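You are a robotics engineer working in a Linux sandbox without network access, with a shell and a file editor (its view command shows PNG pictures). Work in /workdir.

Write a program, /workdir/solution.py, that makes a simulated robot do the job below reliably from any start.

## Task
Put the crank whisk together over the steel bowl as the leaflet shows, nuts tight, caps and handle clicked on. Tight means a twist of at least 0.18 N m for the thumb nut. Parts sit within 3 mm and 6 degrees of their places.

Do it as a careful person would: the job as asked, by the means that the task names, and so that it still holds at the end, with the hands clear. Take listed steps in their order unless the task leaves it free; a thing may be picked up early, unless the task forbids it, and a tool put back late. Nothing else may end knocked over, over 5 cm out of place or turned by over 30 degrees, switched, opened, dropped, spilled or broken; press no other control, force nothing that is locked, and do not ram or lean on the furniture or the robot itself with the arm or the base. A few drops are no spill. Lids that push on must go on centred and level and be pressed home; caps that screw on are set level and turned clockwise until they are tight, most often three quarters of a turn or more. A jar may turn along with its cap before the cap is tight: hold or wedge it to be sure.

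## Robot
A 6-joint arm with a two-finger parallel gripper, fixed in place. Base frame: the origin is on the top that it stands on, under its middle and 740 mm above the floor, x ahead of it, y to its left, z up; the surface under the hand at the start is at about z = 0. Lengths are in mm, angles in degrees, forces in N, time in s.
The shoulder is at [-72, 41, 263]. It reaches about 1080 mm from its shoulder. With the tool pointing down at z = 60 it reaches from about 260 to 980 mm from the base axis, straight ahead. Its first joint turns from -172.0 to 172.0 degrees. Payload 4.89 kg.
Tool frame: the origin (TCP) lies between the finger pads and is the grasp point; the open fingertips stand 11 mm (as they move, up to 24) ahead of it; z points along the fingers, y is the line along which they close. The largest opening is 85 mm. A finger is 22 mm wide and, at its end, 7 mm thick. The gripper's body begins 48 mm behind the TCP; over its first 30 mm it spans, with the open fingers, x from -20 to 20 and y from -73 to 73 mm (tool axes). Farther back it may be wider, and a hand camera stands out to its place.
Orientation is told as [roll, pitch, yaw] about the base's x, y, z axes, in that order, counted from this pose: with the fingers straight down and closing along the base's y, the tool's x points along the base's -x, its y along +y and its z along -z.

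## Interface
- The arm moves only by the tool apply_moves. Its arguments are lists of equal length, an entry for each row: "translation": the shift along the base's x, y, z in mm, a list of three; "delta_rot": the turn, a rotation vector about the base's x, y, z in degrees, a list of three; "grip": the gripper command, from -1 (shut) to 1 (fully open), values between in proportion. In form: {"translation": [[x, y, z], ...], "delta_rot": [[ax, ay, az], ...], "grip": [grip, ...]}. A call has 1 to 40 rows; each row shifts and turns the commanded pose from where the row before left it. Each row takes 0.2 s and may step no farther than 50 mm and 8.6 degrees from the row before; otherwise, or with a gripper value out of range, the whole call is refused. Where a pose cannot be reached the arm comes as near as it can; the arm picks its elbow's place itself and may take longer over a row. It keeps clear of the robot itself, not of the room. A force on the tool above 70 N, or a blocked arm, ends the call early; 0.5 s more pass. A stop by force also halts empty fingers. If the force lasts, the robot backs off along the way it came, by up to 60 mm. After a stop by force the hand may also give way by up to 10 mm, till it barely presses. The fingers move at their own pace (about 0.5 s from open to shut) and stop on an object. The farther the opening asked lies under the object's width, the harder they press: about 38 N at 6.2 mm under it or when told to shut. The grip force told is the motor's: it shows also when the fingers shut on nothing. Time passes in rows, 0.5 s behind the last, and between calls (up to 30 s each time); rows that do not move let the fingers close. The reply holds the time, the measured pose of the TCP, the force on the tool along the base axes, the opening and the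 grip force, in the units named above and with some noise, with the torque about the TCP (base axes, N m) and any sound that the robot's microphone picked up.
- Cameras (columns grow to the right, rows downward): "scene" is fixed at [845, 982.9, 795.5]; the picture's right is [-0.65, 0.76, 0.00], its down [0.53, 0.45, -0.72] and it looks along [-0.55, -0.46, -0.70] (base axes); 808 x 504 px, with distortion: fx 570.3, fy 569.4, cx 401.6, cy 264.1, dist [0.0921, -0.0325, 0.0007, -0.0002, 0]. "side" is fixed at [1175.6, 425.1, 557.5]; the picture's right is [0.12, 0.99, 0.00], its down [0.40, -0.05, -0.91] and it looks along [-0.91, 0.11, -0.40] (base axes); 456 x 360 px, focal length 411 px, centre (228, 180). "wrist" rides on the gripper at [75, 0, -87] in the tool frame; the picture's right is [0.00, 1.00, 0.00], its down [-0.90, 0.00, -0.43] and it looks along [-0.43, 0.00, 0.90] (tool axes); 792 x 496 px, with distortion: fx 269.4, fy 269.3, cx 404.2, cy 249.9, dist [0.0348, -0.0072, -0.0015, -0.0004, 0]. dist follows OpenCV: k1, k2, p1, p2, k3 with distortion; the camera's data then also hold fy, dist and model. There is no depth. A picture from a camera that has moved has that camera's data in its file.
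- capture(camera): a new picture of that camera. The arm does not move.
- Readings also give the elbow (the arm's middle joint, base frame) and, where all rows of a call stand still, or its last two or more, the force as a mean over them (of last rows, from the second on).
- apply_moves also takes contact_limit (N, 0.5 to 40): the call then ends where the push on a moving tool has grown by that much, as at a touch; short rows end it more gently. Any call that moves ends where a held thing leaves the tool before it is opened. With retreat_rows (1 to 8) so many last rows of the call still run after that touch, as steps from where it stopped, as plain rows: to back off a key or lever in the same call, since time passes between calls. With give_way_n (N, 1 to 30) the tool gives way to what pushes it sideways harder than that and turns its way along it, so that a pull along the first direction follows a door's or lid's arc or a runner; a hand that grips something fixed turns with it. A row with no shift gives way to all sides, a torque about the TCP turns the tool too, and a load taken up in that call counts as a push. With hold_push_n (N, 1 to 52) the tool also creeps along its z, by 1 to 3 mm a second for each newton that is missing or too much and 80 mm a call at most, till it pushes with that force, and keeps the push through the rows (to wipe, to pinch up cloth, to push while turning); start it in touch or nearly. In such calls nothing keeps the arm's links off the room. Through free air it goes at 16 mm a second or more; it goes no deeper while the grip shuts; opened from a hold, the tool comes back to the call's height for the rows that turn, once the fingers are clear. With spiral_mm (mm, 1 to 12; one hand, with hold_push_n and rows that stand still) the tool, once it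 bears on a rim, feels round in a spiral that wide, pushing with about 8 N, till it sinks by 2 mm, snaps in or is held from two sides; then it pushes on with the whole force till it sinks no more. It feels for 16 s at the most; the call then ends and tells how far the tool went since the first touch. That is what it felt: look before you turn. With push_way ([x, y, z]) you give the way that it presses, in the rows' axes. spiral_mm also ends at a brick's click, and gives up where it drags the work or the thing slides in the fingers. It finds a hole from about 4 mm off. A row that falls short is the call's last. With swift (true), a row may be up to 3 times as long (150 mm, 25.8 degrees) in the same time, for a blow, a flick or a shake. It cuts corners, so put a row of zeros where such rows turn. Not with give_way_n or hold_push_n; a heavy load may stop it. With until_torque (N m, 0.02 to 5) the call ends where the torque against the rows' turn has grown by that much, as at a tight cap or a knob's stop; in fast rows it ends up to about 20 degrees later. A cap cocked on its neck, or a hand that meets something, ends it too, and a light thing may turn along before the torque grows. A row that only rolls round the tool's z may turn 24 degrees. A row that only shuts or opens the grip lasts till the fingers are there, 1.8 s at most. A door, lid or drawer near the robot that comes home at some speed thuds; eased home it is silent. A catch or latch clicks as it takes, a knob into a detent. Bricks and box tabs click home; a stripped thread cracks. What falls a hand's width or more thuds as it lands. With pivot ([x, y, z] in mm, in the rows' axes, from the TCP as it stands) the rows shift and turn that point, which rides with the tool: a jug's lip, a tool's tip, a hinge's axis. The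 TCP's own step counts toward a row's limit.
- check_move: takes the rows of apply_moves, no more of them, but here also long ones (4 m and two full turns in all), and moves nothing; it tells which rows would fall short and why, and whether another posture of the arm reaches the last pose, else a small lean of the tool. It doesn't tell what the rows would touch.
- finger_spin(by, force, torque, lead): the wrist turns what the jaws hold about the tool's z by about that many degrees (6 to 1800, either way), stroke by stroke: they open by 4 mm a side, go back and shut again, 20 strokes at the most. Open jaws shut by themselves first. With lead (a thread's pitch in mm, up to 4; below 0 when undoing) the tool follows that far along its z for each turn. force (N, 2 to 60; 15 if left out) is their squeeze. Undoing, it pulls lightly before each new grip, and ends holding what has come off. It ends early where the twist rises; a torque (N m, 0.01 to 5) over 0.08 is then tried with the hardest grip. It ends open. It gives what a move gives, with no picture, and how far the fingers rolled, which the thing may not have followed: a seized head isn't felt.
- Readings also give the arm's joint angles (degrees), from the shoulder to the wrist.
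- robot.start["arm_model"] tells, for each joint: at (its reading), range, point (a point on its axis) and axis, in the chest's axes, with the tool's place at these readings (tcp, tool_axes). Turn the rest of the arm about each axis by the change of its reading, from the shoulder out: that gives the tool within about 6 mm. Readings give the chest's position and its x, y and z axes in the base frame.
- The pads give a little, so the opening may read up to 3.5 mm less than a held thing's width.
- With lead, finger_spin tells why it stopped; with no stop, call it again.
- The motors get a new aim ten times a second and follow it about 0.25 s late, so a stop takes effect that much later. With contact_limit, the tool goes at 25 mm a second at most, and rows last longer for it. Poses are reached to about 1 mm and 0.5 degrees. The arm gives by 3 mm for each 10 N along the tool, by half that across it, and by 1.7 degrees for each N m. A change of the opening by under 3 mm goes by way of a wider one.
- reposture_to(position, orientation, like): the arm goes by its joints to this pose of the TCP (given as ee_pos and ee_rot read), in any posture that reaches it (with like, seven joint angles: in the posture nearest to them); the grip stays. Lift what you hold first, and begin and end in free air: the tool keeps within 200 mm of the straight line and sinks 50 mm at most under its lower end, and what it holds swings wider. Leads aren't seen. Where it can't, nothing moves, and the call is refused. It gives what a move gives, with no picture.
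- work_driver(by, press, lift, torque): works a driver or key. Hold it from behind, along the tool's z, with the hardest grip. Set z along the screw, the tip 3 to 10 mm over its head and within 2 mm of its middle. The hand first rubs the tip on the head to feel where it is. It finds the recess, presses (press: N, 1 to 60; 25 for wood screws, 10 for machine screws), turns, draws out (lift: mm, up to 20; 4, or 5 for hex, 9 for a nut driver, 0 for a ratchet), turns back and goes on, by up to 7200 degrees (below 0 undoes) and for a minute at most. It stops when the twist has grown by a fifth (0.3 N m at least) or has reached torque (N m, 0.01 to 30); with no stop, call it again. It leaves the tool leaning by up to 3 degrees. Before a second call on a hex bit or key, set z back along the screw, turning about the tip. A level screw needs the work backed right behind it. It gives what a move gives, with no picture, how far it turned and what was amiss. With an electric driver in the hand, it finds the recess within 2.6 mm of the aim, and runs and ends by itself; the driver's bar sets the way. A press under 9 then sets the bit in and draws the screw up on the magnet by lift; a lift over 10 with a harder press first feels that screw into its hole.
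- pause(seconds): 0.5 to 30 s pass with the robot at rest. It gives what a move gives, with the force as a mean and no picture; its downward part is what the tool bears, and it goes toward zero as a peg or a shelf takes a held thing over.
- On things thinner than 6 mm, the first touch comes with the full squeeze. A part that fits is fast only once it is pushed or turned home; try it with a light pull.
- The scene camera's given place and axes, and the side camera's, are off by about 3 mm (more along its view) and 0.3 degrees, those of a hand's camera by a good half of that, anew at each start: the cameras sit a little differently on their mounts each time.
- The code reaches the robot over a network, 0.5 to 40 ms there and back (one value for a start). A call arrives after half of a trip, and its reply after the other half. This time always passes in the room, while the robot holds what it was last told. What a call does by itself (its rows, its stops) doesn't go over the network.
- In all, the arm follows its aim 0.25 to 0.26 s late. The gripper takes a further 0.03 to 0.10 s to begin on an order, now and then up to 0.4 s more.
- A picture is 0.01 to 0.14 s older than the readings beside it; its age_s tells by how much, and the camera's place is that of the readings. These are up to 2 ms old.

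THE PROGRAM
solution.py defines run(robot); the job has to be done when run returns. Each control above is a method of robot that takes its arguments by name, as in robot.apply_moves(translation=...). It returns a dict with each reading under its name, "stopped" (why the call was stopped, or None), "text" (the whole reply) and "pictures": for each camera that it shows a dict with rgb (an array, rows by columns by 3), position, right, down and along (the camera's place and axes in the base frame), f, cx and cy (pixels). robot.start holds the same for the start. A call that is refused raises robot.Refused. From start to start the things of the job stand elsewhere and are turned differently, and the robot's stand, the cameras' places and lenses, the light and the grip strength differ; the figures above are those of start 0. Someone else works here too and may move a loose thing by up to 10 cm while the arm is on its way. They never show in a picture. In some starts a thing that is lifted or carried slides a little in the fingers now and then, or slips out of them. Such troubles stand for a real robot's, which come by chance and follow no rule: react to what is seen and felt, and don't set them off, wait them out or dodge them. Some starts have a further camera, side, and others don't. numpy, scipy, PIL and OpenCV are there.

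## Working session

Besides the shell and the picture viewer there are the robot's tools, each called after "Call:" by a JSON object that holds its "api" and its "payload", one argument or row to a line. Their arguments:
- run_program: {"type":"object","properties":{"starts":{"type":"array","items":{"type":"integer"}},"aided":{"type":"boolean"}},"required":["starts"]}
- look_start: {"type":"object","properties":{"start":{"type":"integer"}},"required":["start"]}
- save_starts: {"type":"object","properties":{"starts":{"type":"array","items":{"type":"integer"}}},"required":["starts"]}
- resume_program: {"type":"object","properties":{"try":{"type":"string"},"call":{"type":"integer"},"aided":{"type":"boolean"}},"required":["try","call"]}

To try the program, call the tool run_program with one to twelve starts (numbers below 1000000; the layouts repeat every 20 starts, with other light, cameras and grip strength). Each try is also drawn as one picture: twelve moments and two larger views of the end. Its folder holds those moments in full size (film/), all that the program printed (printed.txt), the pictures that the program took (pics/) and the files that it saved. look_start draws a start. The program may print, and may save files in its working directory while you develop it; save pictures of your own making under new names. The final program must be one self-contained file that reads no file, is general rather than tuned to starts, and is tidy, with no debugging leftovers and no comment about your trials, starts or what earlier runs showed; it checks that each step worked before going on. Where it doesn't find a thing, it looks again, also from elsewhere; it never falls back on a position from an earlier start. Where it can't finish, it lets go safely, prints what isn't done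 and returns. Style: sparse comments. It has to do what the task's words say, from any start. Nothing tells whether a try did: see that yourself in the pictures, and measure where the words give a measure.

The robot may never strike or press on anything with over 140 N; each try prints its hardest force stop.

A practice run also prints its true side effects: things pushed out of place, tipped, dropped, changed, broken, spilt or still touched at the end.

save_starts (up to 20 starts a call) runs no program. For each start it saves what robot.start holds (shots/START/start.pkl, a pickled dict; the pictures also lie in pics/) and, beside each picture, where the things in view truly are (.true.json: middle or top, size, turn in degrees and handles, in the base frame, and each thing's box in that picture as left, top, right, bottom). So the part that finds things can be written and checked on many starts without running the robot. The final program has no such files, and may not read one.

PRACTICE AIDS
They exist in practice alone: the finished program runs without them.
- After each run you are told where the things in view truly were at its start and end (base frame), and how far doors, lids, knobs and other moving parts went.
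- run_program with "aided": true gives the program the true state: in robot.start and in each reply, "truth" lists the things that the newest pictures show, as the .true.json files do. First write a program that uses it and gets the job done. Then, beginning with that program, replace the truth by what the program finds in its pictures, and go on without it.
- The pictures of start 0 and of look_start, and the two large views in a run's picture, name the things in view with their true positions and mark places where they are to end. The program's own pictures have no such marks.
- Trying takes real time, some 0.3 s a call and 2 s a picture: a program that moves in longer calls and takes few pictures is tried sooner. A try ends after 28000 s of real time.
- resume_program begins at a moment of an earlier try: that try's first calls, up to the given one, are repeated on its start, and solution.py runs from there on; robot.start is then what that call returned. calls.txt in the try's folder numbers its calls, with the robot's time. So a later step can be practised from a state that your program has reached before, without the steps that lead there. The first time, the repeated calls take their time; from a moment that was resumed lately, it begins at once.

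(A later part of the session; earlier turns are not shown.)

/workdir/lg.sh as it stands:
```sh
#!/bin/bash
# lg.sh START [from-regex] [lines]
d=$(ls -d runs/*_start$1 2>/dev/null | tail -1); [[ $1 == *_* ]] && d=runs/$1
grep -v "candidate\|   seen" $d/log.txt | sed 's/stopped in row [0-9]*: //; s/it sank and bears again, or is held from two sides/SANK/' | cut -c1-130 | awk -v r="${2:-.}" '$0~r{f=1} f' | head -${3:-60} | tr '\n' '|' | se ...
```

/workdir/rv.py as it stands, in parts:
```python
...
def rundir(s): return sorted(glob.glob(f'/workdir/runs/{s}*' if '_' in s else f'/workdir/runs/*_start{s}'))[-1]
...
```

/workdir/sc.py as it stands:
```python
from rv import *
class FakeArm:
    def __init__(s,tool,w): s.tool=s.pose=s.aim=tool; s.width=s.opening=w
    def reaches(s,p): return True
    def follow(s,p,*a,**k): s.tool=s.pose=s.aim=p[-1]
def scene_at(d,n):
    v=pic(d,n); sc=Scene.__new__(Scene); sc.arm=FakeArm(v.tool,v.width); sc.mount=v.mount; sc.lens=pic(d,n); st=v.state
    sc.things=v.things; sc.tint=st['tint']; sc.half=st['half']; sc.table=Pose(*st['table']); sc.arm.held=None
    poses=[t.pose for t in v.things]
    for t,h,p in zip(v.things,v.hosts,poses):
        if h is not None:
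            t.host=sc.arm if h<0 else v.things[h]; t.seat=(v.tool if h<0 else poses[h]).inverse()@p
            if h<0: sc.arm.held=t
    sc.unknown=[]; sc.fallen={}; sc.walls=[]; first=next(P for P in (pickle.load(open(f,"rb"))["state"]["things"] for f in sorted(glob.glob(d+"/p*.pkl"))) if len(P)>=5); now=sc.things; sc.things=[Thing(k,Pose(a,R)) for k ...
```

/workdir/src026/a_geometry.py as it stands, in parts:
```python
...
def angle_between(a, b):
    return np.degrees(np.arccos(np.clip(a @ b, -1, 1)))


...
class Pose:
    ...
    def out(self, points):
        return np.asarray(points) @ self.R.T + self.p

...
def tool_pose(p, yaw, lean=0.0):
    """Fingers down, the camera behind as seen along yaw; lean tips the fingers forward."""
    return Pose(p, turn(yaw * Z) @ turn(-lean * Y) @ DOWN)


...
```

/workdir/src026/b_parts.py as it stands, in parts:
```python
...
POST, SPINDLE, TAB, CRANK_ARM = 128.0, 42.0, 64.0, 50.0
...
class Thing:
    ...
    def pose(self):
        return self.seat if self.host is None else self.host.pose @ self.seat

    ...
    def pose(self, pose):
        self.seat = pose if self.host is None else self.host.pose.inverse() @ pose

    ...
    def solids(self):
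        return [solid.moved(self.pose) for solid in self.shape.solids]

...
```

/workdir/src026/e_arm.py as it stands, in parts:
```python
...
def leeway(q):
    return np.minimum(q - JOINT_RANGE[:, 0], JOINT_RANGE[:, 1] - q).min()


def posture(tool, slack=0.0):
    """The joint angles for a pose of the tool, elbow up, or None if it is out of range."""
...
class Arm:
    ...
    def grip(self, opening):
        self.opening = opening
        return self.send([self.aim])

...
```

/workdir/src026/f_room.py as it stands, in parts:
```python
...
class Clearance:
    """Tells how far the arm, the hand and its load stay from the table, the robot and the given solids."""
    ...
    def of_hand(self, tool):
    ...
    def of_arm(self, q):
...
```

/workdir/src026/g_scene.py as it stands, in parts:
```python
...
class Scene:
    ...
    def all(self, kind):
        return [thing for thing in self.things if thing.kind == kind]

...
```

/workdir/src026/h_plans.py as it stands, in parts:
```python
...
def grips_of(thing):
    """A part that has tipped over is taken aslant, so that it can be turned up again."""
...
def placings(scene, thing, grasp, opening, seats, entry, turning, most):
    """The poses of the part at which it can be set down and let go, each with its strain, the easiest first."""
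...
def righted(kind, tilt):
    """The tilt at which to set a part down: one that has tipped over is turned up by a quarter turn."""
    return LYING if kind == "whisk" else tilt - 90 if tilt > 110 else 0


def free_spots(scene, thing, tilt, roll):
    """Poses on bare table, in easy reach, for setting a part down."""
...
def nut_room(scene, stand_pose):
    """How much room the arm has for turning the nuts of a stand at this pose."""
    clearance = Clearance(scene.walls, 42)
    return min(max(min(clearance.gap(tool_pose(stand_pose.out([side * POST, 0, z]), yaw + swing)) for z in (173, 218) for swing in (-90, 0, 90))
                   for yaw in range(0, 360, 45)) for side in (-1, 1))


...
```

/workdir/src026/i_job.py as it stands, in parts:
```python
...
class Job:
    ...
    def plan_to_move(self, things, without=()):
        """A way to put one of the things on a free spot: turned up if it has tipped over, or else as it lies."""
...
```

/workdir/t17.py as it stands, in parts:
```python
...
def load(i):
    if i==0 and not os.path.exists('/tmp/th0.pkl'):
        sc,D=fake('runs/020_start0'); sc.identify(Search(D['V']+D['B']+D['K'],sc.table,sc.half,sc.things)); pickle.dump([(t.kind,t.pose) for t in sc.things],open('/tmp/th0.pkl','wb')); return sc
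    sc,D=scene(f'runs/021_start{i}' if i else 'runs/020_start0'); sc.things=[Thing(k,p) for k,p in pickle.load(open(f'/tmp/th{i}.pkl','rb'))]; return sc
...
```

Call:
{"api": "run_program", "payload": {
  "starts": [10,16,15,19,3,4,11,14,12,0],
  "aided": true
}}

```text
start 10: the program ran to its end; ended at 682 s after 320 calls; force stops 0; side effects: cw spacer0 on the floor; picture: runs/027_start10/film.png
truly, at the start (base frame, mm): whisk stand middle [362.0, 124.0, 79.0], turned 0.0 degrees; bowl ring middle [353.0, -62.0, 6.0], turned -117.0 degrees; footed steel bowl middle [-27.0, 273.0, 52.0], turned -71.0 degrees; gear bridge middle [383.0, 290.0, 37.0], turned 180.0 degrees; spacer middle [791.0, 114.0, 20.0], turned 121.0 degrees; wire whisk middle [804.0, 214.0, 22.0], turned -85.0 degrees; small gear middle [872.0, 161.0, 9.0], turned -65.0 degrees; spacer middle [576.0, 194.0, 20.0], turned -97.0 degrees; wire whisk middle [709.0, 7.0, 22.0], turned 150.0 degrees; small gear middle [761.0, -152.0, 9.0], turned 164.0 degrees; crank gear middle [780.0, 432.0, 32.0], turned -22.0 degrees; sugar funnel middle [785.0, 305.0, 116.0], turned 0.0 degrees; thumb nut middle [534.0, -26.0, 8.0], turned 153.0 degrees; spindle cap middle [464.0, -2.0, 7.0], turned -142.0 degrees; thumb nut middle [471.0, -87.0, 8.0], turned -96.0 degrees; spindle cap middle [897.0, 47.0, 7.0], turned 57.0 degrees
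truly, at the end (base frame, mm): whisk stand middle [399.0, 124.0, 79.0], turned 0.0 degrees; bowl ring middle [400.0, 124.0, 24.0], turned -50.0 degrees; footed steel bowl middle [399.0, 124.0, 70.0], turned -142.0 degrees; gear bridge middle [383.0, 290.0, 37.0], turned 180.0 degrees; wire whisk middle [804.0, 214.0, 22.0], turned -85.0 degrees; small gear middle [872.0, 161.0, 9.0], turned -65.0 degrees; spacer middle [526.0, 125.0, 113.0], turned 53.0 degrees; wire whisk middle [709.0, 7.0, 22.0], turned 150.0 degrees; small gear middle [761.0, -152.0, 9.0], turned 164.0 degrees; crank gear middle [780.0, 432.0, 32.0], turned -22.0 degrees; sugar funnel middle [785.0, 305.0, 116.0], turned 0.0 degrees; thumb nut middle [534.0, -26.0, 8.0], turned 153.0 degrees; spindle cap middle [464.0, -2.0, 7.0], turned -142.0 degrees; thumb nut middle [471.0, -87.0, 8.0], turned -96.0 degrees; spindle cap middle [897.0, 47.0, 7.0], turned 57.0 degrees; axle cap middle [747.0, -18.0, 8.0], turned -40.0 degrees
Stopped, as the spacer is not to be found. Not built in: spacer, bridge, nut, nut, whisk, whisk, gear, gear, cap, cap, funnel, crank, handle, blue cap.

start 16: the program ran to its end; ended at 1687 s after 773 calls; force stops 0; side effects: none; picture: runs/027_start16/film.png
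truly, at the start (base frame, mm): whisk stand middle [3.0, 405.0, 79.0], turned 46.0 degrees; bowl ring middle [-175.0, 185.0, 6.0], turned 15.0 degrees; footed steel bowl middle [-432.0, 329.0, 52.0], turned -36.0 degrees; gear bridge middle [-140.0, 478.0, 37.0], turned 48.0 degrees; spacer middle [419.0, 521.0, 20.0], turned 138.0 degrees; wire whisk middle [98.0, 656.0, 62.0], turned -160.0 degrees; small gear middle [227.0, 477.0, 9.0], turned -139.0 degrees; spacer middle [353.0, 509.0, 20.0], turned -35.0 degrees; wire whisk middle [307.0, 772.0, 22.0], turned 134.0 degrees; small gear middle [138.0, 931.0, 9.0], turned 81.0 degrees; crank gear middle [28.0, 855.0, 32.0], turned 138.0 degrees; sugar funnel middle [163.0, 806.0, 116.0], turned 45.0 degrees; thumb nut middle [270.0, 447.0, 8.0], turned -14.0 degrees; spindle cap middle [319.0, 600.0, 7.0], turned -173.0 degrees; thumb nut middle [171.0, 357.0, 8.0], turned 13.0 degrees; spindle cap middle [412.0, 657.0, 7.0], turned -80.0 degrees
truly, at the end (base frame, mm): whisk stand middle [-21.0, 424.0, 79.0], turned 34.0 degrees; bowl ring middle [-22.0, 424.0, 24.0], turned 25.0 degrees; footed steel bowl middle [-23.0, 424.0, 70.0], turned -88.0 degrees; gear bridge middle [-36.0, 446.0, 169.0], turned 34.0 degrees; spacer middle [85.0, 494.0, 113.0], turned -139.0 degrees; wire whisk middle [422.0, 509.0, 43.0], turned 12.0 degrees; small gear middle [227.0, 477.0, 9.0], turned -139.0 degrees; spacer middle [-129.0, 353.0, 113.0], turned -51.0 degrees; wire whisk middle [-55.0, 400.0, 111.0], turned -105.0 degrees; small gear middle [138.0, 931.0, 9.0], turned 81.0 degrees; crank gear middle [28.0, 855.0, 32.0], turned 138.0 degrees; sugar funnel middle [162.0, 806.0, 116.0], turned 45.0 degrees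; thumb nut middle [-128.0, 353.0, 153.0], turned 96.0 degrees; spindle cap middle [319.0, 600.0, 7.0], turned -173.0 degrees; thumb nut middle [85.0, 494.0, 153.0], turned 71.0 degrees; spindle cap middle [412.0, 657.0, 7.0], turned -80.0 degrees
Stopped, as the whisk could not be built in: the grasp missed. Not built in: whisk, gear, gear, cap, cap, funnel, crank, handle, blue cap.

start 15: the program ran to its end; ended at 1562 s after 916 calls; force stops 0; side effects: none; picture: runs/027_start15/film.png
truly, at the start (base frame, mm): whisk stand middle [142.0, -324.0, 79.0], turned -166.0 degrees; bowl ring middle [211.0, -76.0, 6.0], turned -80.0 degrees; footed steel bowl middle [478.0, -17.0, 52.0], turned 173.0 degrees; gear bridge middle [447.0, -330.0, 37.0], turned -98.0 degrees; spacer middle [27.0, -616.0, 20.0], turned -123.0 degrees; wire whisk middle [311.0, -721.0, 22.0], turned -175.0 degrees; small gear middle [46.0, -497.0, 9.0], turned 39.0 degrees; spacer middle [109.0, -730.0, 20.0], turned 174.0 degrees; wire whisk middle [257.0, -843.0, 22.0], turned -5.0 degrees; small gear middle [83.0, -574.0, 9.0], turned -94.0 degrees; crank gear middle [44.0, -768.0, 32.0], turned 99.0 degrees; sugar funnel middle [437.0, -765.0, 116.0], turned -107.0 degrees; thumb nut middle [286.0, -488.0, 8.0], turned 87.0 degrees; spindle cap middle [254.0, -558.0, 7.0], turned -145.0 degrees; thumb nut middle [224.0, -704.0, 8.0], turned -140.0 degrees; spindle cap middle [302.0, -571.0, 7.0], turned 109.0 degrees
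truly, at the end (base frame, mm): whisk stand middle [142.0, -324.0, 79.0], turned -166.0 degrees; bowl ring middle [143.0, -324.0, 24.0], turned -127.0 degrees; footed steel bowl middle [143.0, -325.0, 70.0], turned 55.0 degrees; gear bridge middle [149.0, -351.0, 170.0], turned -166.0 degrees; spacer middle [267.0, -293.0, 113.0], turned 54.0 degrees; wire whisk middle [311.0, -721.0, 22.0], turned -175.0 degrees; small gear middle [600.0, 163.0, 9.0], turned 147.0 degrees; spacer middle [17.0, -355.0, 113.0], turned -162.0 degrees; wire whisk middle [257.0, -843.0, 22.0], turned -5.0 degrees; small gear middle [83.0, -574.0, 9.0], turned -94.0 degrees; crank gear middle [44.0, -768.0, 32.0], turned 99.0 degrees; sugar funnel middle [437.0, -765.0, 116.0], turned -107.0 degrees; thumb nut middle [530.0, -9.0, 8.0], turned 73.0 degrees; spindle cap middle [254.0, -558.0, 7.0], turned -145.0 degrees; thumb nut middle [392.0, -456.0, 8.0], turned -43.0 degrees; spindle cap middle [302.0, -571.0, 7.0], turned 109.0 degrees
Stopped, as the nut could not be built in: no way to take it. Not built in: nut, nut, whisk, whisk, gear, gear, cap, cap, funnel, crank, handle, blue cap.

start 19: the program ran to its end; ended at 1380 s after 622 calls; force stops 0; side effects: cw pinion1 on the floor; picture: runs/027_start19/film.png
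truly, at the start (base frame, mm): whisk stand middle [427.0, 86.0, 79.0], turned 18.0 degrees; bowl ring middle [167.0, 203.0, 6.0], turned 20.0 degrees; footed steel bowl middle [151.0, 428.0, 52.0], turned -1.0 degrees; gear bridge middle [514.0, 332.0, 37.0], turned -178.0 degrees; spacer middle [793.0, 113.0, 20.0], turned 23.0 degrees; wire whisk middle [910.0, 361.0, 22.0], turned -64.0 degrees; small gear middle [806.0, 601.0, 9.0], turned -93.0 degrees; spacer middle [663.0, 231.0, 20.0], turned 143.0 degrees; wire whisk middle [778.0, 279.0, 22.0], turned 18.0 degrees; small gear middle [730.0, 94.0, 9.0], turned -51.0 degrees; crank gear middle [962.0, 133.0, 32.0], turned 24.0 degrees; sugar funnel middle [835.0, 455.0, 116.0], turned 0.0 degrees; thumb nut middle [723.0, 621.0, 8.0], turned 167.0 degrees; spindle cap middle [700.0, 298.0, 7.0], turned -76.0 degrees; thumb nut middle [639.0, 164.0, 8.0], turned 70.0 degrees; spindle cap middle [829.0, 332.0, 7.0], turned 157.0 degrees
truly, at the end (base frame, mm): whisk stand middle [442.0, 93.0, 79.0], turned 19.0 degrees; bowl ring middle [443.0, 93.0, 24.0], turned -91.0 degrees; footed steel bowl middle [442.0, 92.0, 70.0], turned -83.0 degrees; gear bridge middle [452.0, 68.0, 170.0], turned -161.0 degrees; spacer middle [564.0, 134.0, 113.0], turned 177.0 degrees; wire whisk middle [483.0, 107.0, 111.0], turned -94.0 degrees; small gear middle [483.0, 107.0, 158.0], turned 84.0 degrees; wire whisk middle [404.0, 80.0, 111.0], turned 19.0 degrees; crank gear middle [962.0, 133.0, 32.0], turned 24.0 degrees; sugar funnel middle [835.0, 455.0, 116.0], turned 0.0 degrees; thumb nut middle [321.0, 52.0, 153.0], turned 80.0 degrees; spindle cap middle [700.0, 298.0, 7.0], turned -76.0 degrees; thumb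 nut middle [564.0, 134.0, 153.0], turned 92.0 degrees; spindle cap middle [829.0, 332.0, 7.0], turned 157.0 degrees; axle cap middle [931.0, 412.0, 8.0], turned -100.0 degrees; crank handle middle [964.0, 212.0, 19.0], turned 151.0 degrees
Stopped, as the gear is not to be found. Not built in: gear, cap, cap, funnel, crank, handle, blue cap.

start 3: the program ran to its end; ended at 3018 s after 1552 calls; force stops 0; side effects: none; picture: runs/027_start3/film.png
truly, at the start (base frame, mm): whisk stand middle [470.0, -81.0, 79.0], turned -45.0 degrees; bowl ring middle [286.0, 112.0, 6.0], turned -33.0 degrees; footed steel bowl middle [344.0, 379.0, 52.0], turned -55.0 degrees; gear bridge middle [571.0, 82.0, 37.0], turned -46.0 degrees; spacer middle [649.0, -178.0, 20.0], turned -143.0 degrees; wire whisk middle [875.0, -319.0, 22.0], turned -57.0 degrees; small gear middle [710.0, -234.0, 9.0], turned -52.0 degrees; spacer middle [628.0, -324.0, 20.0], turned -20.0 degrees; wire whisk middle [786.0, -429.0, 22.0], turned 149.0 degrees; small gear middle [620.0, -230.0, 9.0], turned -170.0 degrees; crank gear middle [407.0, -435.0, 32.0], turned 178.0 degrees; sugar funnel middle [831.0, -244.0, 116.0], turned -51.0 degrees; thumb nut middle [337.0, -224.0, 8.0], turned 2.0 degrees; spindle cap middle [570.0, -38.0, 7.0], turned 130.0 degrees; thumb nut middle [664.0, -410.0, 8.0], turned -14.0 degrees; spindle cap middle [492.0, -258.0, 7.0], turned 13.0 degrees
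truly, at the end (base frame, mm): whisk stand middle [470.0, -81.0, 79.0], turned -45.0 degrees; bowl ring middle [468.0, -82.0, 24.0], turned -23.0 degrees; footed steel bowl middle [469.0, -81.0, 70.0], turned -135.0 degrees; gear bridge middle [489.0, -62.0, 169.0], turned -45.0 degrees; wire whisk middle [500.0, -113.0, 111.0], turned -101.0 degrees; small gear middle [441.0, -53.0, 158.0], turned 128.0 degrees; spacer middle [561.0, -171.0, 113.0], turned 69.0 degrees; wire whisk middle [441.0, -53.0, 111.0], turned 178.0 degrees; small gear middle [500.0, -113.0, 158.0], turned 139.0 degrees; crank gear middle [481.0, -93.0, 181.0], turned -45.0 degrees; sugar funnel middle [516.0, -36.0, 148.0], turned 145.0 degrees; thumb nut middle [379.0, 9.0, 153.0], turned -47.0 degrees; spindle cap middle [441.0, -53.0, 175.0], turned 140.0 degrees; thumb nut middle [560.0, -172.0, 153.0], turned -122.0 degrees; spindle cap middle [500.0, -113.0, 175.0], turned 171.0 degrees; axle cap middle [470.0, -82.0, 204.0], turned -48.0 degrees

start 4: the program ran to its end; ended at 1970 s after 943 calls; force stops 0; side effects: none; picture: runs/027_start4/film.png
truly, at the start (base frame, mm): whisk stand middle [470.0, -59.0, 79.0], turned -49.0 degrees; bowl ring middle [279.0, 97.0, 6.0], turned -43.0 degrees; footed steel bowl middle [336.0, 368.0, 52.0], turned -116.0 degrees; gear bridge middle [576.0, 72.0, 37.0], turned -51.0 degrees; spacer middle [861.0, -372.0, 20.0], turned -75.0 degrees; wire whisk middle [903.0, -66.0, 22.0], turned -51.0 degrees; small gear middle [543.0, -512.0, 9.0], turned 74.0 degrees; spacer middle [961.0, -314.0, 20.0], turned 38.0 degrees; wire whisk middle [438.0, -349.0, 22.0], turned 31.0 degrees; small gear middle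 [775.0, -44.0, 9.0], turned -45.0 degrees; crank gear middle [643.0, -367.0, 32.0], turned 39.0 degrees; sugar funnel middle [868.0, -244.0, 116.0], turned -45.0 degrees; thumb nut middle [622.0, -236.0, 8.0], turned 106.0 degrees; spindle cap middle [424.0, -339.0, 7.0], turned 136.0 degrees; thumb nut middle [415.0, -260.0, 8.0], turned 164.0 degrees; spindle cap middle [393.0, -202.0, 7.0], turned 115.0 degrees
truly, at the end (base frame, mm): whisk stand middle [470.0, -59.0, 79.0], turned -49.0 degrees; bowl ring middle [469.0, -59.0, 24.0], turned -32.0 degrees; footed steel bowl middle [470.0, -60.0, 70.0], turned 170.0 degrees; gear bridge middle [491.0, -40.0, 169.0], turned -49.0 degrees; spacer middle [386.0, 37.0, 113.0], turned -86.0 degrees; wire whisk middle [903.0, -66.0, 22.0], turned -51.0 degrees; small gear middle [543.0, -512.0, 9.0], turned 74.0 degrees; spacer middle [554.0, -156.0, 113.0], turned -167.0 degrees; wire whisk middle [438.0, -349.0, 22.0], turned 31.0 degrees; small gear middle [775.0, -44.0, 9.0], turned -45.0 degrees; crank gear middle [643.0, -367.0, 32.0], turned 39.0 degrees; sugar funnel middle [868.0, -244.0, 116.0], turned -45.0 degrees; thumb nut middle [315.0, 396.0, 14.0], turned -53.0 degrees; spindle cap middle [424.0, -339.0, 7.0], turned 136.0 degrees; thumb nut middle [554.0, -155.0, 153.0], turned 17.0 degrees; spindle cap middle [393.0, -202.0, 7.0], turned 115.0 degrees
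Stopped, as the nut could not be built in: it does not go in. Not built in: nut, whisk, whisk, gear, gear, cap, cap, funnel, crank, handle, blue cap.

start 11: the program ran to its end; ended at 1493 s after 609 calls; force stops 0; side effects: cw pinion0 on the floor; picture: runs/027_start11/film.png
truly, at the start (base frame, mm): whisk stand middle [295.0, -345.0, 79.0], turned -90.0 degrees; bowl ring middle [248.0, -65.0, 6.0], turned -66.0 degrees; footed steel bowl middle [450.0, 30.0, 52.0], turned 91.0 degrees; gear bridge middle [444.0, -294.0, 37.0], turned -92.0 degrees; spacer middle [335.0, -605.0, 20.0], turned 98.0 degrees; wire whisk middle [187.0, -521.0, 22.0], turned 29.0 degrees; small gear middle [17.0, -647.0, 9.0], turned 17.0 degrees; spacer middle [284.0, -877.0, 20.0], turned 76.0 degrees; wire whisk middle [373.0, -775.0, 22.0], turned -66.0 degrees; small gear middle [192.0, -640.0, 9.0], turned -151.0 degrees; crank gear middle [376.0, -691.0, 32.0], turned 111.0 degrees; sugar funnel middle [480.0, -716.0, 116.0], turned -93.0 degrees; thumb nut middle [182.0, -263.0, 8.0], turned -124.0 degrees; spindle cap middle [145.0, -628.0, 7.0], turned 49.0 degrees; thumb nut middle [256.0, -696.0, 8.0], turned -68.0 degrees; spindle cap middle [346.0, -547.0, 7.0], turned -180.0 degrees
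truly, at the end (base frame, mm): whisk stand middle [295.0, -345.0, 79.0], turned -90.0 degrees; bowl ring middle [294.0, -347.0, 26.0], turned -180.0 degrees; footed steel bowl middle [294.0, -344.0, 71.0], turned 13.0 degrees; gear bridge middle [322.0, -345.0, 169.0], turned -90.0 degrees; wire whisk middle [294.0, -304.0, 111.0], turned 84.0 degrees; spacer middle [296.0, -473.0, 113.0], turned 77.0 degrees; wire whisk middle [295.0, -387.0, 111.0], turned 68.0 degrees; small gear middle [294.0, -304.0, 158.0], turned 128.0 degrees; crank gear middle [376.0, -691.0, 32.0], turned 111.0 degrees; sugar funnel middle [480.0, -716.0, 116.0], turned -93.0 degrees; thumb nut middle [295.0, -473.0, 153.0], turned 155.0 degrees; spindle cap middle [145.0, -628.0, 7.0], turned 49.0 degrees; thumb nut middle [294.0, -217.0, 153.0], turned 61.0 degrees; spindle cap middle [346.0, -547.0, 7.0], turned -180.0 degrees; axle cap middle [363.0, -805.0, 8.0], turned -167.0 degrees; crank handle middle [127.0, -534.0, 19.0], turned -172.0 degrees
Stopped, as the gear is not to be found. Not built in: gear, cap, cap, funnel, crank, handle, blue cap.

start 14: the program ran to its end; ended at 1399 s after 595 calls; force stops 0; side effects: cw pinion1 on the floor; picture: runs/027_start14/film.png
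truly, at the start (base frame, mm): whisk stand middle [440.0, 125.0, 79.0], turned 0.0 degrees; bowl ring middle [284.0, -58.0, 6.0], turned 64.0 degrees; footed steel bowl middle [66.0, 273.0, 52.0], turned 125.0 degrees; gear bridge middle [405.0, 292.0, 37.0], turned 174.0 degrees; spacer middle [733.0, 484.0, 20.0], turned 96.0 degrees; wire whisk middle [916.0, 136.0, 22.0], turned 17.0 degrees; small gear middle [971.0, 270.0, 9.0], turned -55.0 degrees; spacer middle [609.0, -93.0, 20.0], turned 97.0 degrees; wire whisk middle [646.0, -12.0, 22.0], turned -158.0 degrees; small gear middle [759.0, 159.0, 9.0], turned 101.0 degrees; crank gear middle [829.0, -100.0, 32.0], turned 108.0 degrees; sugar funnel middle [836.0, 300.0, 116.0], turned 1.0 degrees; thumb nut middle [703.0, 148.0, 8.0], turned -44.0 degrees; spindle cap middle [437.0, -31.0, 7.0], turned -30.0 degrees; thumb nut middle [698.0, 211.0, 8.0], turned -140.0 degrees; spindle cap middle [861.0, 63.0, 7.0], turned -82.0 degrees
truly, at the end (base frame, mm): whisk stand middle [440.0, 125.0, 79.0], turned 0.0 degrees; bowl ring middle [438.0, 125.0, 24.0], turned 127.0 degrees; footed steel bowl middle [438.0, 126.0, 70.0], turned 81.0 degrees; gear bridge middle [440.0, 152.0, 170.0], turned 0.0 degrees; spacer middle [567.0, 125.0, 113.0], turned -66.0 degrees; wire whisk middle [482.0, 125.0, 111.0], turned -87.0 degrees; small gear middle [398.0, 125.0, 158.0], turned -85.0 degrees; spacer middle [311.0, 125.0, 113.0], turned 67.0 degrees; wire whisk middle [398.0, 125.0, 111.0], turned -138.0 degrees; crank gear middle [829.0, -100.0, 32.0], turned 108.0 degrees; sugar funnel middle [836.0, 300.0, 116.0], turned 1.0 degrees; thumb nut middle [568.0, 125.0, 153.0], turned -93.0 degrees;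 spindle cap middle [437.0, -31.0, 7.0], turned -30.0 degrees; thumb nut middle [312.0, 125.0, 153.0], turned -90.0 degrees; spindle cap middle [861.0, 63.0, 7.0], turned -82.0 degrees; axle cap middle [720.0, 70.0, 8.0], turned 63.0 degrees
Stopped, as the gear is not to be found. Not built in: gear, cap, cap, funnel, crank, handle, blue cap.

start 12: the program ran to its end; ended at 570 s after 283 calls; force stops 0; side effects: cw spacer1 on the floor; picture: runs/027_start12/film.png
truly, at the start (base frame, mm): whisk stand middle [312.0, 137.0, 79.0], turned -97.0 degrees; bowl ring middle [121.0, 203.0, 6.0], turned -19.0 degrees; footed steel bowl middle [72.0, 416.0, 52.0], turned -17.0 degrees; gear bridge middle [391.0, 395.0, 37.0], turned 8.0 degrees; spacer middle [941.0, 173.0, 20.0], turned -158.0 degrees; wire whisk middle [675.0, 484.0, 22.0], turned -64.0 degrees; small gear middle [773.0, 16.0, 9.0], turned 172.0 degrees; spacer middle [516.0, 193.0, 20.0], turned 76.0 degrees; wire whisk middle [649.0, 79.0, 22.0], turned 9.0 degrees; small gear middle [920.0, 382.0, 9.0], turned -170.0 degrees; crank gear middle [502.0, 82.0, 32.0], turned -150.0 degrees; sugar funnel middle [822.0, 401.0, 116.0], turned -4.0 degrees; thumb nut middle [466.0, 210.0, 8.0], turned 178.0 degrees; spindle cap middle [728.0, 314.0, 7.0], turned -29.0 degrees; thumb nut middle [786.0, 176.0, 8.0], turned 76.0 degrees; spindle cap middle [808.0, 309.0, 7.0], turned 50.0 degrees
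truly, at the end (base frame, mm): whisk stand middle [312.0, 137.0, 79.0], turned -97.0 degrees; bowl ring middle [313.0, 138.0, 24.0], turned -91.0 degrees; footed steel bowl middle [314.0, 138.0, 70.0], turned -143.0 degrees; gear bridge middle [391.0, 395.0, 37.0], turned 8.0 degrees; spacer middle [296.0, 10.0, 113.0], turned 65.0 degrees; wire whisk middle [675.0, 484.0, 22.0], turned -64.0 degrees; small gear middle [773.0, 16.0, 9.0], turned 172.0 degrees; wire whisk middle [649.0, 79.0, 22.0], turned 9.0 degrees; small gear middle [920.0, 382.0, 9.0], turned -170.0 degrees; crank gear middle [502.0, 82.0, 32.0], turned -150.0 degrees; sugar funnel middle [822.0, 401.0, 116.0], turned -4.0 degrees; thumb nut middle [466.0, 210.0, 8.0], turned 178.0 degrees; spindle cap middle [728.0, 314.0, 7.0], turned -29.0 degrees; thumb nut middle [786.0, 176.0, 8.0], turned 76.0 degrees; spindle cap middle [808.0, 309.0, 7.0], turned 50.0 degrees; axle cap middle [745.0, 228.0, 8.0], turned 74.0 degrees
Stopped, as the spacer is not to be found. Not built in: spacer, bridge, nut, nut, whisk, whisk, gear, gear, cap, cap, funnel, crank, handle, blue cap.

start 0: the program ran to its end; ended at 922 s after 373 calls; force stops 0; side effects: cw nut0 on the floor; picture: runs/027_start0/film.png
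truly, at the start (base frame, mm): whisk stand middle [121.0, 401.0, 79.0], turned 154.0 degrees; bowl ring middle [-64.0, 214.0, 6.0], turned 73.0 degrees; footed steel bowl middle [-244.0, 371.0, 52.0], turned 45.0 degrees; gear bridge middle [-39.0, 614.0, 37.0], turned -137.0 degrees; spacer middle [373.0, 611.0, 20.0], turned -81.0 degrees; wire whisk middle [290.0, 931.0, 64.0], turned 105.0 degrees; small gear middle [468.0, 806.0, 9.0], turned -117.0 degrees; spacer middle [229.0, 706.0, 20.0], turned -165.0 degrees; wire whisk middle [279.0, 566.0, 22.0], turned -30.0 degrees; small gear middle [225.0, 968.0, 9.0], turned 141.0 degrees; crank gear middle [123.0, 908.0, 32.0], turned 35.0 degrees; sugar funnel middle [233.0, 877.0, 116.0], turned 45.0 degrees; thumb nut middle [427.0, 398.0, 8.0], turned 140.0 degrees; spindle cap middle [267.0, 761.0, 7.0], turned -104.0 degrees; thumb nut middle [198.0, 609.0, 8.0], turned 144.0 degrees; spindle cap middle [272.0, 629.0, 7.0], turned 9.0 degrees
truly, at the end (base frame, mm): whisk stand middle [120.0, 400.0, 79.0], turned 153.0 degrees; bowl ring middle [121.0, 399.0, 24.0], turned 92.0 degrees; footed steel bowl middle [121.0, 399.0, 70.0], turned -56.0 degrees; gear bridge middle [133.0, 425.0, 169.0], turned -27.0 degrees; spacer middle [7.0, 458.0, 113.0], turned 131.0 degrees; wire whisk middle [290.0, 931.0, 64.0], turned 105.0 degrees; small gear middle [468.0, 806.0, 9.0], turned -117.0 degrees; spacer middle [234.0, 342.0, 113.0], turned 93.0 degrees; wire whisk middle [279.0, 566.0, 22.0], turned -30.0 degrees; small gear middle [225.0, 968.0, 9.0], turned 141.0 degrees; crank gear middle [123.0, 908.0, 32.0], turned 35.0 degrees; sugar funnel middle [233.0, 877.0, 116.0], turned 45.0 degrees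; spindle cap middle [267.0, 761.0, 7.0], turned -104.0 degrees; thumb nut middle [235.0, 342.0, 153.0], turned 135.0 degrees; spindle cap middle [272.0, 629.0, 7.0], turned 9.0 degrees; axle cap middle [370.0, 836.0, 8.0], turned 9.0 degrees
Stopped, as the nut is not to be found. Not built in: nut, whisk, whisk, gear, gear, cap, cap, funnel, crank, handle, blue cap.
```

```bash
cd /workdir; for s in 10 12; do ./lg.sh $s 'TEST DROP spacer' 22; done; for s in 19 11 14; do ./lg.sh $s 'TEST DROP gear' 25; done; ./lg.sh 0 'TEST DROP nut' 25
```

```text
TEST DROP spacer 65 50|pic 45|in hand -0.04 0.83|TROUBLE test drop
== spacer 1 436.60 152.01|pic 46|pic 47|pic 48|gone ()|plan spacer 0 0 22 40 3.60 ([0 0 40.0])|pic 49|confirm [575.5 193.9 0] [-0.3 0.2 0] 0.88|width 21.90 22|pic 50|held [0 0 0] 0.78|pic 51|in hand -0.11 0.81|at [0.8 0.3 -0.2] [-2.5 -0.3 8.8]|at [0.9 0.3 -0.2] [-2.2 -0.5 7.6]|pic 52|share 1
== spacer 0 491.10 160.72|
TEST DROP spacer 65 50|pic 38|in hand -0.06 0.81|TROUBLE test drop
== spacer 1 316.10 111.64|pic 39|pic 40|pic 41|gone ()|plan spacer 0 8 22 40 4.34 ([0 0 40.0])|pic 42|confirm [940.9 173.4 0] [0.5 -0.4 0] 0.98|width 20.20 22|pic 43|held [0 0 0] 0.97|pic 44|in hand 0.01 0.79|at [0.3 -0.7 4.7] [-0.2 0.5 0.2]|at [0.4 -0.2 0] [-1.3 1.0 7.5]|at [0.4 -0.3 0] [-0.1 -0.5 5.0]|pic 45|share 1|
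TEST DROP gear 75 60|pic 103|in hand -0.19 0.59|! call 283 None heard: thud|TROUBLE test drop
== gear 1 1140.80 193.26|pic 104|pic 105|pic 106|gone ()|plan gear 0 15 27 45 4.85 ([0 0 40.0])|pic 107|confirm [805.8 600.3 0] [0.5 -0.2 0] 0.51|width 26.90 27|pic 108|held [-0.5 0 -0.1] 0.43|pic 109|in hand 0.61 0.49|at [0.3 -0.3 15.7] [-2.0 0.4 5.9]|at [0.4 -0.3 15.7] [-1.1 0.2 5.3]|felt [0.8 -0.4 11.1] [-2.3 0 6.1]|at [0.8 -0.5 10.8] [-2.2 0.5 5.3]|! call 305 SANK|felt [-1.3 -0.7 10.9] [1.0 1.0 0.5]|pic 110|
TEST DROP gear 75 60|pic 102|in hand -0.64 0.48|TROUBLE test drop
== gear 1 1156 182.80|pic 103|pic 104|pic 105|gone ()|plan gear 0 0 27 45 3.20 ([0 0 40.0])|pic 106|confirm [191.6 -639.7 0] [-0.4 0.6 0] 0.60|width 26.10 27|pic 107|held [-0.6 0 0] 0.46|pic 108|in hand 0.36 0.48|at [0.2 -0.4 15.5] [-0.1 2.2 5.9]|at [0.2 -0.4 15.5] [-1.1 1.2 5.4]|felt [0.4 -1.1 -0.2] [-0.4 0.7 6.1]|at [0.4 -1.1 -0.2] [-0.5 1.8 6.3]|pic 109|share 1
== gear 0 1220.30 194.15|pic 110|
TEST DROP gear 75 60|pic 101|in hand -0.50 0.44|! call 275 None heard: thud|TROUBLE test drop
== gear 1 1133.20 206.37|pic 102|pic 103|pic 104|gone ()|plan gear 0 8 27 45 4.62 ([0 0 40.0])|pic 105|confirm [971.9 269.8 0] [0.5 0.1 0] 0.64|width 27 27|pic 106|held [-0.1 0 0] 0.46|pic 107|in hand 0.15 0.49|at [0 0.2 4.7] [0.4 0.3 -0.2]|at [0.2 0.3 0] [-2.8 -0.6 9.2]|at [0.4 0.4 0] [-1.6 -0.5 5.4]|pic 108|share 1
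== gear 0 1194.10 220.11|pic 109|
TEST DROP nut 70 60|pic 63|in hand -0 0.60|! call 137 None heard: thud|TROUBLE test drop
== nut 1 500.50 156.79|! call 138 None heard: thud, thud|pic 64|pic 65|pic 66|gone ()|plan nut 0 0 28 46 2.35 ([0 0 40.0])|pic 67|confirm [198.3 609.5 0] [0.5 0.3 0] 0.56|width 28 28|pic 68|held [-0.4 0 0] 0.58|pic 69|in hand -2.27 0.64|at [0.1 -0.5 8.0] [0.6 -2.8 5.9]|at [0.1 -0.5 8.0] [2.2 -3.3 6.2]|spun 3.60 42|spun 7.30 42|! call 157 the twist at the wrist rose to the torque asked for|spun 7.60 42|
```

```bash
cd /workdir && ./lg.sh 11 'site' 45; python3 - <<'E'
from rv import *
d=rundir('11'); last=None
for n,f in enumerate(sorted(glob.glob(d+'/p*.pkl')),1):
    P=pickle.load(open(f,'rb')); T=[(t['name'][:9],t['centre'],t['tilt']) for t in P['truth'] if t['name'] in('bowl ring','footed steel bowl')]
    if T!=last and len(T)==2: print(n,T); last=T
E
```

```text
  site whisk None 4.39|site nut 2.48 29.14|plan nut 0 8 28 46 2.48 ([0 0 40.0])|pic 23|confirm [181.8 -263.8 0] [0.4 0.1 0] 0.69|width 29.40 28|pic 24|held [-0.1 0 0] 0.64|pic 25|in hand 0.01 0.42|pic 26|confirm [596.7 198.4 0] [0.2 0.4 0] 0.59|site cap None 1.86
== ring 0 177.80 60.52|plan ring 0 22 12 30 6.57 ([0 0 40.0])|pic 27|confirm [247.7 -65.2 0] [0.1 0.5 0] 0.76|width 10.80 12|pic 28|held [-0.3 0 -0.1] 0.45|pic 29|in hand -1.32 0.16|at [-0.4 0.2 2.9] [-0.2 1.2 2.6]|at [-0.6 0.3 2.6] [-0.4 0.8 4.4]|! call 45 SANK|felt [6.4 1.5 0.6] [0.2 1.1 0.7]|at [6.4 1.2 0.6] [-0.6 1.3 4.4]|pic 30|in hand -2.44 0.10|at [-0.1 0.8 1.7] [-1.1 1.6 6.9]|at [-0.1 0.7 1.7] [-0.8 1.7 7.4]|pic 31|share 0.92
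== bowl 0 239.20 78.77|plan bowl 0 12 2 38 1.24 ([0 0 40.0])|pic 32|confirm [451.6 28.8 0] [0.8 -1.8 0] 0.74|width 4.30 2|pic 33|held [-3.2 0 0] 0.17|pic 34|in hand 5.12 0.32|at [-0.4 -0.9 1.5] [1.1 0.6 0.1]|at [-0.3 -0.6 0.5] [2.9 0.8 1.8]|pic 35|
1 [('bowl ring', [248.0, -65.0, 6.0], 0), ('footed st', [450.0, 30.0, 52.0], 0)]
28 [('bowl ring', [248.0, -64.0, 6.0], 0), ('footed st', [450.0, 30.0, 52.0], 0)]
29 [('bowl ring', [295.0, -347.0, 51.0], 1), ('footed st', [450.0, 30.0, 52.0], 0)]
30 [('bowl ring', [296.0, -350.0, 54.0], 5), ('footed st', [450.0, 30.0, 52.0], 0)]
31 [('bowl ring', [296.0, -350.0, 27.0], 3), ('footed st', [450.0, 30.0, 52.0], 0)]
33 [('bowl ring', [296.0, -350.0, 27.0], 3), ('footed st', [453.0, 29.0, 54.0], 1)]
34 [('bowl ring', [296.0, -350.0, 27.0], 3), ('footed st', [296.0, -348.0, 108.0], 1)]
35 [('bowl ring', [295.0, -349.0, 26.0], 3), ('footed st', [294.0, -346.0, 71.0], 3)]
77 [('bowl ring', [295.0, -348.0, 26.0], 3), ('footed st', [294.0, -345.0, 71.0], 3)]
81 [('bowl ring', [294.0, -347.0, 26.0], 3), ('footed st', [294.0, -344.0, 71.0], 3)]
```

```bash
cd /workdir && ./lg.sh 15 '== nut' 70;  ./lg.sh 4 'TEST DROP nut' 110
```

```text
== nut 0 732.80 246.32|plan nut 0 0 28 46 1.09 ([0 0 40.0])|pic 84|confirm [224.0 -704.3 0] [0.2 -0.5 0] 0.74|width 28.80 28|pic 85|held [0.2 0 0] 0.73|TEST DROP nut 70 60|pic 86|in hand -0.40 0.63|TROUBLE test drop
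== nut 1 755.70 252.32|pic 87|pic 88|pic 89|gone ()|pic 90|pic 91|pic 92|examine nut ((90 0.63) (90 0.62) (90 0.61) (0 0.27) (90 0.26))|plan nut 0 0 28 46 1.18 ([0 0 40.0])|pic 93|confirm [286.4 -488.2 0] [0.6 0.1 0] 0.74|width 29.40 28|pic 94|held [-0.1 0 0] 0.74|pic 95|in hand 0.07 0.69|pic 96|confirm [530.4 -9.4 0] [0 -0.2 0] 0.70|plan nut 90 60 28 46 16.50 ([0 0 40.0])|pic 97|confirm [432.5 -424.6 14.5] [-0.7 -0.6 0] 0.65|width 27.60 28|pic 98|held [-1.0 0 0.6] 0.57|pic 99|in hand -0.12 0.62|pic 100|pic 101|pic 102|examine nut ((0 0.65) (180 0.28) (90 0.27) (90 0.23) (90 0.22))|pic 103|pic 104|pic 105|gone ()|TROUBLE no way to take it
== nut 2 876.90 285.61|plan nut 0 0 28 46 1 ([0 0 40.0])|pic 106|confirm [427.0 -318.2 0] [0.5 -0.6 0] 0.72|width 27.80 28|pic 107|held [0.4 0 0] 0.75|pic 108|in hand -0.03 0.70|pic 109|pic 110|pic 111|examine nut ((0 0.64) (180 0.27) (90 0.24) (90 0.24) (90 0.24))|plan nut 0 0 28 46 1.04 ([0 0 40.0])|pic 112|confirm [530.6 -9.5 0] [0.6 -0.3 0] 0.60|width 29.60 28|pic 113|held [0.5 0 0] 0.65|pic 114|in hand -0.04 0.68|pic 115|confirm [530.6 -9.0 0] [0.1 0.1 0] 0.71|
TEST DROP nut 70 60|! call 187 the held thing left the tool|TROUBLE the nut slipped out of the fingers
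== nut 1 672.50 227.42|pic 82|pic 83|pic 84|gone ()|pic 85|pic 86|pic 87|examine nut ((180 0.47) (0 0.34) (90 0.26) (90 0.25) (90 0.23))|askew 175.92 [0.4 0 0] 0.47|plan nut 0 0 28 46 2.78 ([0 0 40.0])|pic 88|confirm [415.2 -260.3 0] [-1.4 0.5 0] 0.73|width 29.40 28|pic 89|held [-0.1 0 0] 0.48|! call 199 the held thing left the tool|TROUBLE the nut slipped out of the fingers
== nut 2 718.90 239.12|pic 90|pic 91|pic 92|gone ()|pic 93|pic 94|pic 95|examine nut ((0 0.64) (180 0.28) (90 0.27) (90 0.27) (90 0.24))|plan nut 0 0 28 46 2.77 ([0 0 40.0])|pic 96|confirm [414.2 -260.8 0] [0.1 0.2 0] 0.71|width 28 28|pic 97|held [0.7 0 0] 0.48|pic 98|in hand 0.26 0.59|at [1.1 0.8 7.2] [3.1 1.4 4.8]|at [1.0 0.8 7.2] [2.2 3.0 7.0]|spun 3.40 42|spun 6.70 42|! call 222 the twist at the wrist rose to the torque asked for|spun 6.60 42|pic 99|share 1
== nut 0 927 252.59|plan nut 180 135 28 46 17.28 ([0 0 40.0])|pic 100|confirm [456.4 340.9 16.0] [-0.3 -0.1 0] 0.63|width 27.90 28|pic 101|held [0.4 0 0.4] 0.71|pic 102|in hand -0.06 0.72|pic 103|pic 104|pic 105|examine nut ((90 0.32) (90 0.24) (90 0.23) (90 0.22) (0 0.21))|askew 92 [-0.1 0.1 -0.5] 0.37|pic 106|confirm [379.4 416.7 14.7] [0.3 0.4 0] 0.33|plan nut 90 90 28 46 13.02 ([0 0 40.0])|pic 107|confirm [378.5 416.0 14.7] [-0.8 -0.7 0] 0.38|width 27.80 28|pic 108|held [0.3 0 0] 0.45|pic 109|in hand -0.09 0.46|pic 110|pic 111|pic 112|examine nut ((90 0.41) (90 0.20) (90 0.19) (90 0.19) (90 0.19))|askew 88.30 [0 0.3 -1.0] 0.46|plan nut 90 90 28 46 13.02 ([0 0 40.0])|pic 113|confirm [379.1 417.4 14.5] [-0.8 -0.2 0] 0.41|width 28.10 28|pic 114|held [-0.2 0 0] 0.36|pic 115|in hand -0.14 0.40|pic 116|pic 117|pic 118|examine nut ((90 0.39) (90 0.30) (90 0.20) (90 0.19) (90 0.19))|askew 88.69 [0.1 0.2 -1.0] 0.46|plan nut 90 90 28 46 13.02 ([0 0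 40.0])|pic 119|confirm [377.3 420.5 14.5] [-0.7 -0.4 0] 0.35|width 27.90 28|pic 120|held [0.3 0 0] 0.37|pic 121|in hand -0.73 0.37|pic 122|pic 123|pic 124|examine nut ((90 0.33) (90 0.29) (90 0.19) (90 0.18) (90 0.18))|askew 89.03 [0.1 0.2 -1.1] 0.45|pic 125|confirm [379.1 419.0 14.5] [0.7 2.7 0] 0.46|plan nut 90 90 28 46 13.02 ([0 0 40.0])|pic 126|confirm [377.0 418.5 14.5] [-2.1 -0.4 0] 0.37|width 27.50 28|pic 127|held [0.2 0 0] 0.50|pic 128|
```

```bash
cd /workdir && cat > t49.py <<'E'
from sc import *
sc,v=scene_at(rundir('4'),107); J=Job.__new__(Job); J.scene=sc; J.barred=[]
t=[t for t in sc.all('nut') if t.host is None][0]; t.fell=True
print(t.pose.p,t.pose.tilt,t.pose.roll,righted('nut',t.pose.tilt))
G=grips_of(t); print([(round(angle_between(g.tool.axis,-Z)),g.opening,round(g.cost,1)) for g in G[:14]])
spots=free_spots(sc,t,0,t.pose.roll); print([(s.p.round(),s.tilt) for s in spots])
for g in G[:16]: print(round(angle_between(g.tool.axis,-Z)),len(placings(sc,t,g.tool,g.width+10,spots,0,0,2)),end=' | ')
pl=J.plan_to_move([t]); print(pl.cost,angle_between(pl.grip.tool.axis,-Z))
print('--- 15')
sc,v=scene_at(rundir('15'),84); st=sc.all('stand')[0]; t=sc.all('nut')[0]
print(nut_room(sc,st.pose))
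C=Clearance(sc.solids(t),38)
for side in (-1,1):
    print(st.pose.out([side*POST,0,0]).round())
    for z in (173,215):
        row=[]
        for yaw in range(0,360,30):
            tool=tool_pose(st.pose.out([side*POST,0,z]),yaw); q=posture(tool,30)
            row.append((round(C.of_hand(tool)),round(C.of_arm(q)),round(leeway(q))) if q is not None else None)
        print(z,row)
E
python3 t49.py; ./lg.sh 4 'pic 126' 70 | cut -c1-1500 | tail -2
```

```text
[379.37 416.7   14.68] 90.0 -2.6920538016409302e-14 0
[(90, 46, 12.0), (90, 46, 12.0), (75, 46, 13.2), (105, 46, 13.2), (105, 46, 13.5), (75, 46, 13.5), (90, 38, 14.0), (90, 38, 14.0), (60, 46, 14.5), (120, 46, 14.5), (120, 46, 15.0), (60, 46, 15.0), (52, 46, 15.2), (128, 46, 15.2)]
[(array([386., 420.,  10.]), np.float64(0.0)), (array([290., 421.,  10.]), np.float64(0.0))]
90 0 | 90 0 | 75 0 | 105 0 | 105 0 | 75 0 | 90 0 | 90 0 | 60 0 | 120 0 | 120 0 | 60 2 | 52 0 | 128 0 | 75 0 | 105 0 | 13.019413336997697 90.0
--- 15
-41.84541320800781
[  18. -355.    0.]
173 [(4, -42, 20), (4, -42, 20), (4, -42, -8), (4, -42, 20), (4, -42, 20), (4, -42, 20), (4, -42, 20), (4, -42, 20), (4, -42, 20), (4, -42, 20), (4, -42, 20), (4, -42, 20)]
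215 [(36, -42, 24), (36, -42, 22), (36, -42, -8), (36, -42, 20), (36, -42, 24), (36, -42, 24), (36, -42, 24), (36, -42, 24), (36, -42, 24), (36, -42, 24), (36, -42, 24), (36, -42, 24)]
[ 266. -294.    0.]
173 [(4, 32, 21), (4, 32, 21), (4, 32, 21), (4, 32, 4), (4, 32, 8), (4, 32, 21), (4, 32, 21), (4, 32, 21), (4, 32, 21), (4, 32, 21), (4, 32, 21), (4, 32, 21)]
215 [(36, 32, 24), (36, 32, 24), (36, 32, 24), (36, 32, 4), (36, 32, 8), (36, 32, 24), (36, 32, 24), (36, 32, 24), (36, 32, 24), (36, 32, 24), (36, 32, 24), (36, 32, 24)]
== nut 4 1359.30 444.13|plan nut 0 0 28 46 2.33 ([0 0 40.0])|pic 153|confirm [386.2 428.1 0] [0 0 0] 0.19|pic 154|pic 155|pic 156|gone ()|TROUBLE it is not where it was
== nut 5 1377.40 449.36|plan nut 0 0 28 46 2.33 ([0 0 40.0])|pic 157|confirm [386.6 427.7 0] [0 0 0] 0.23|
```

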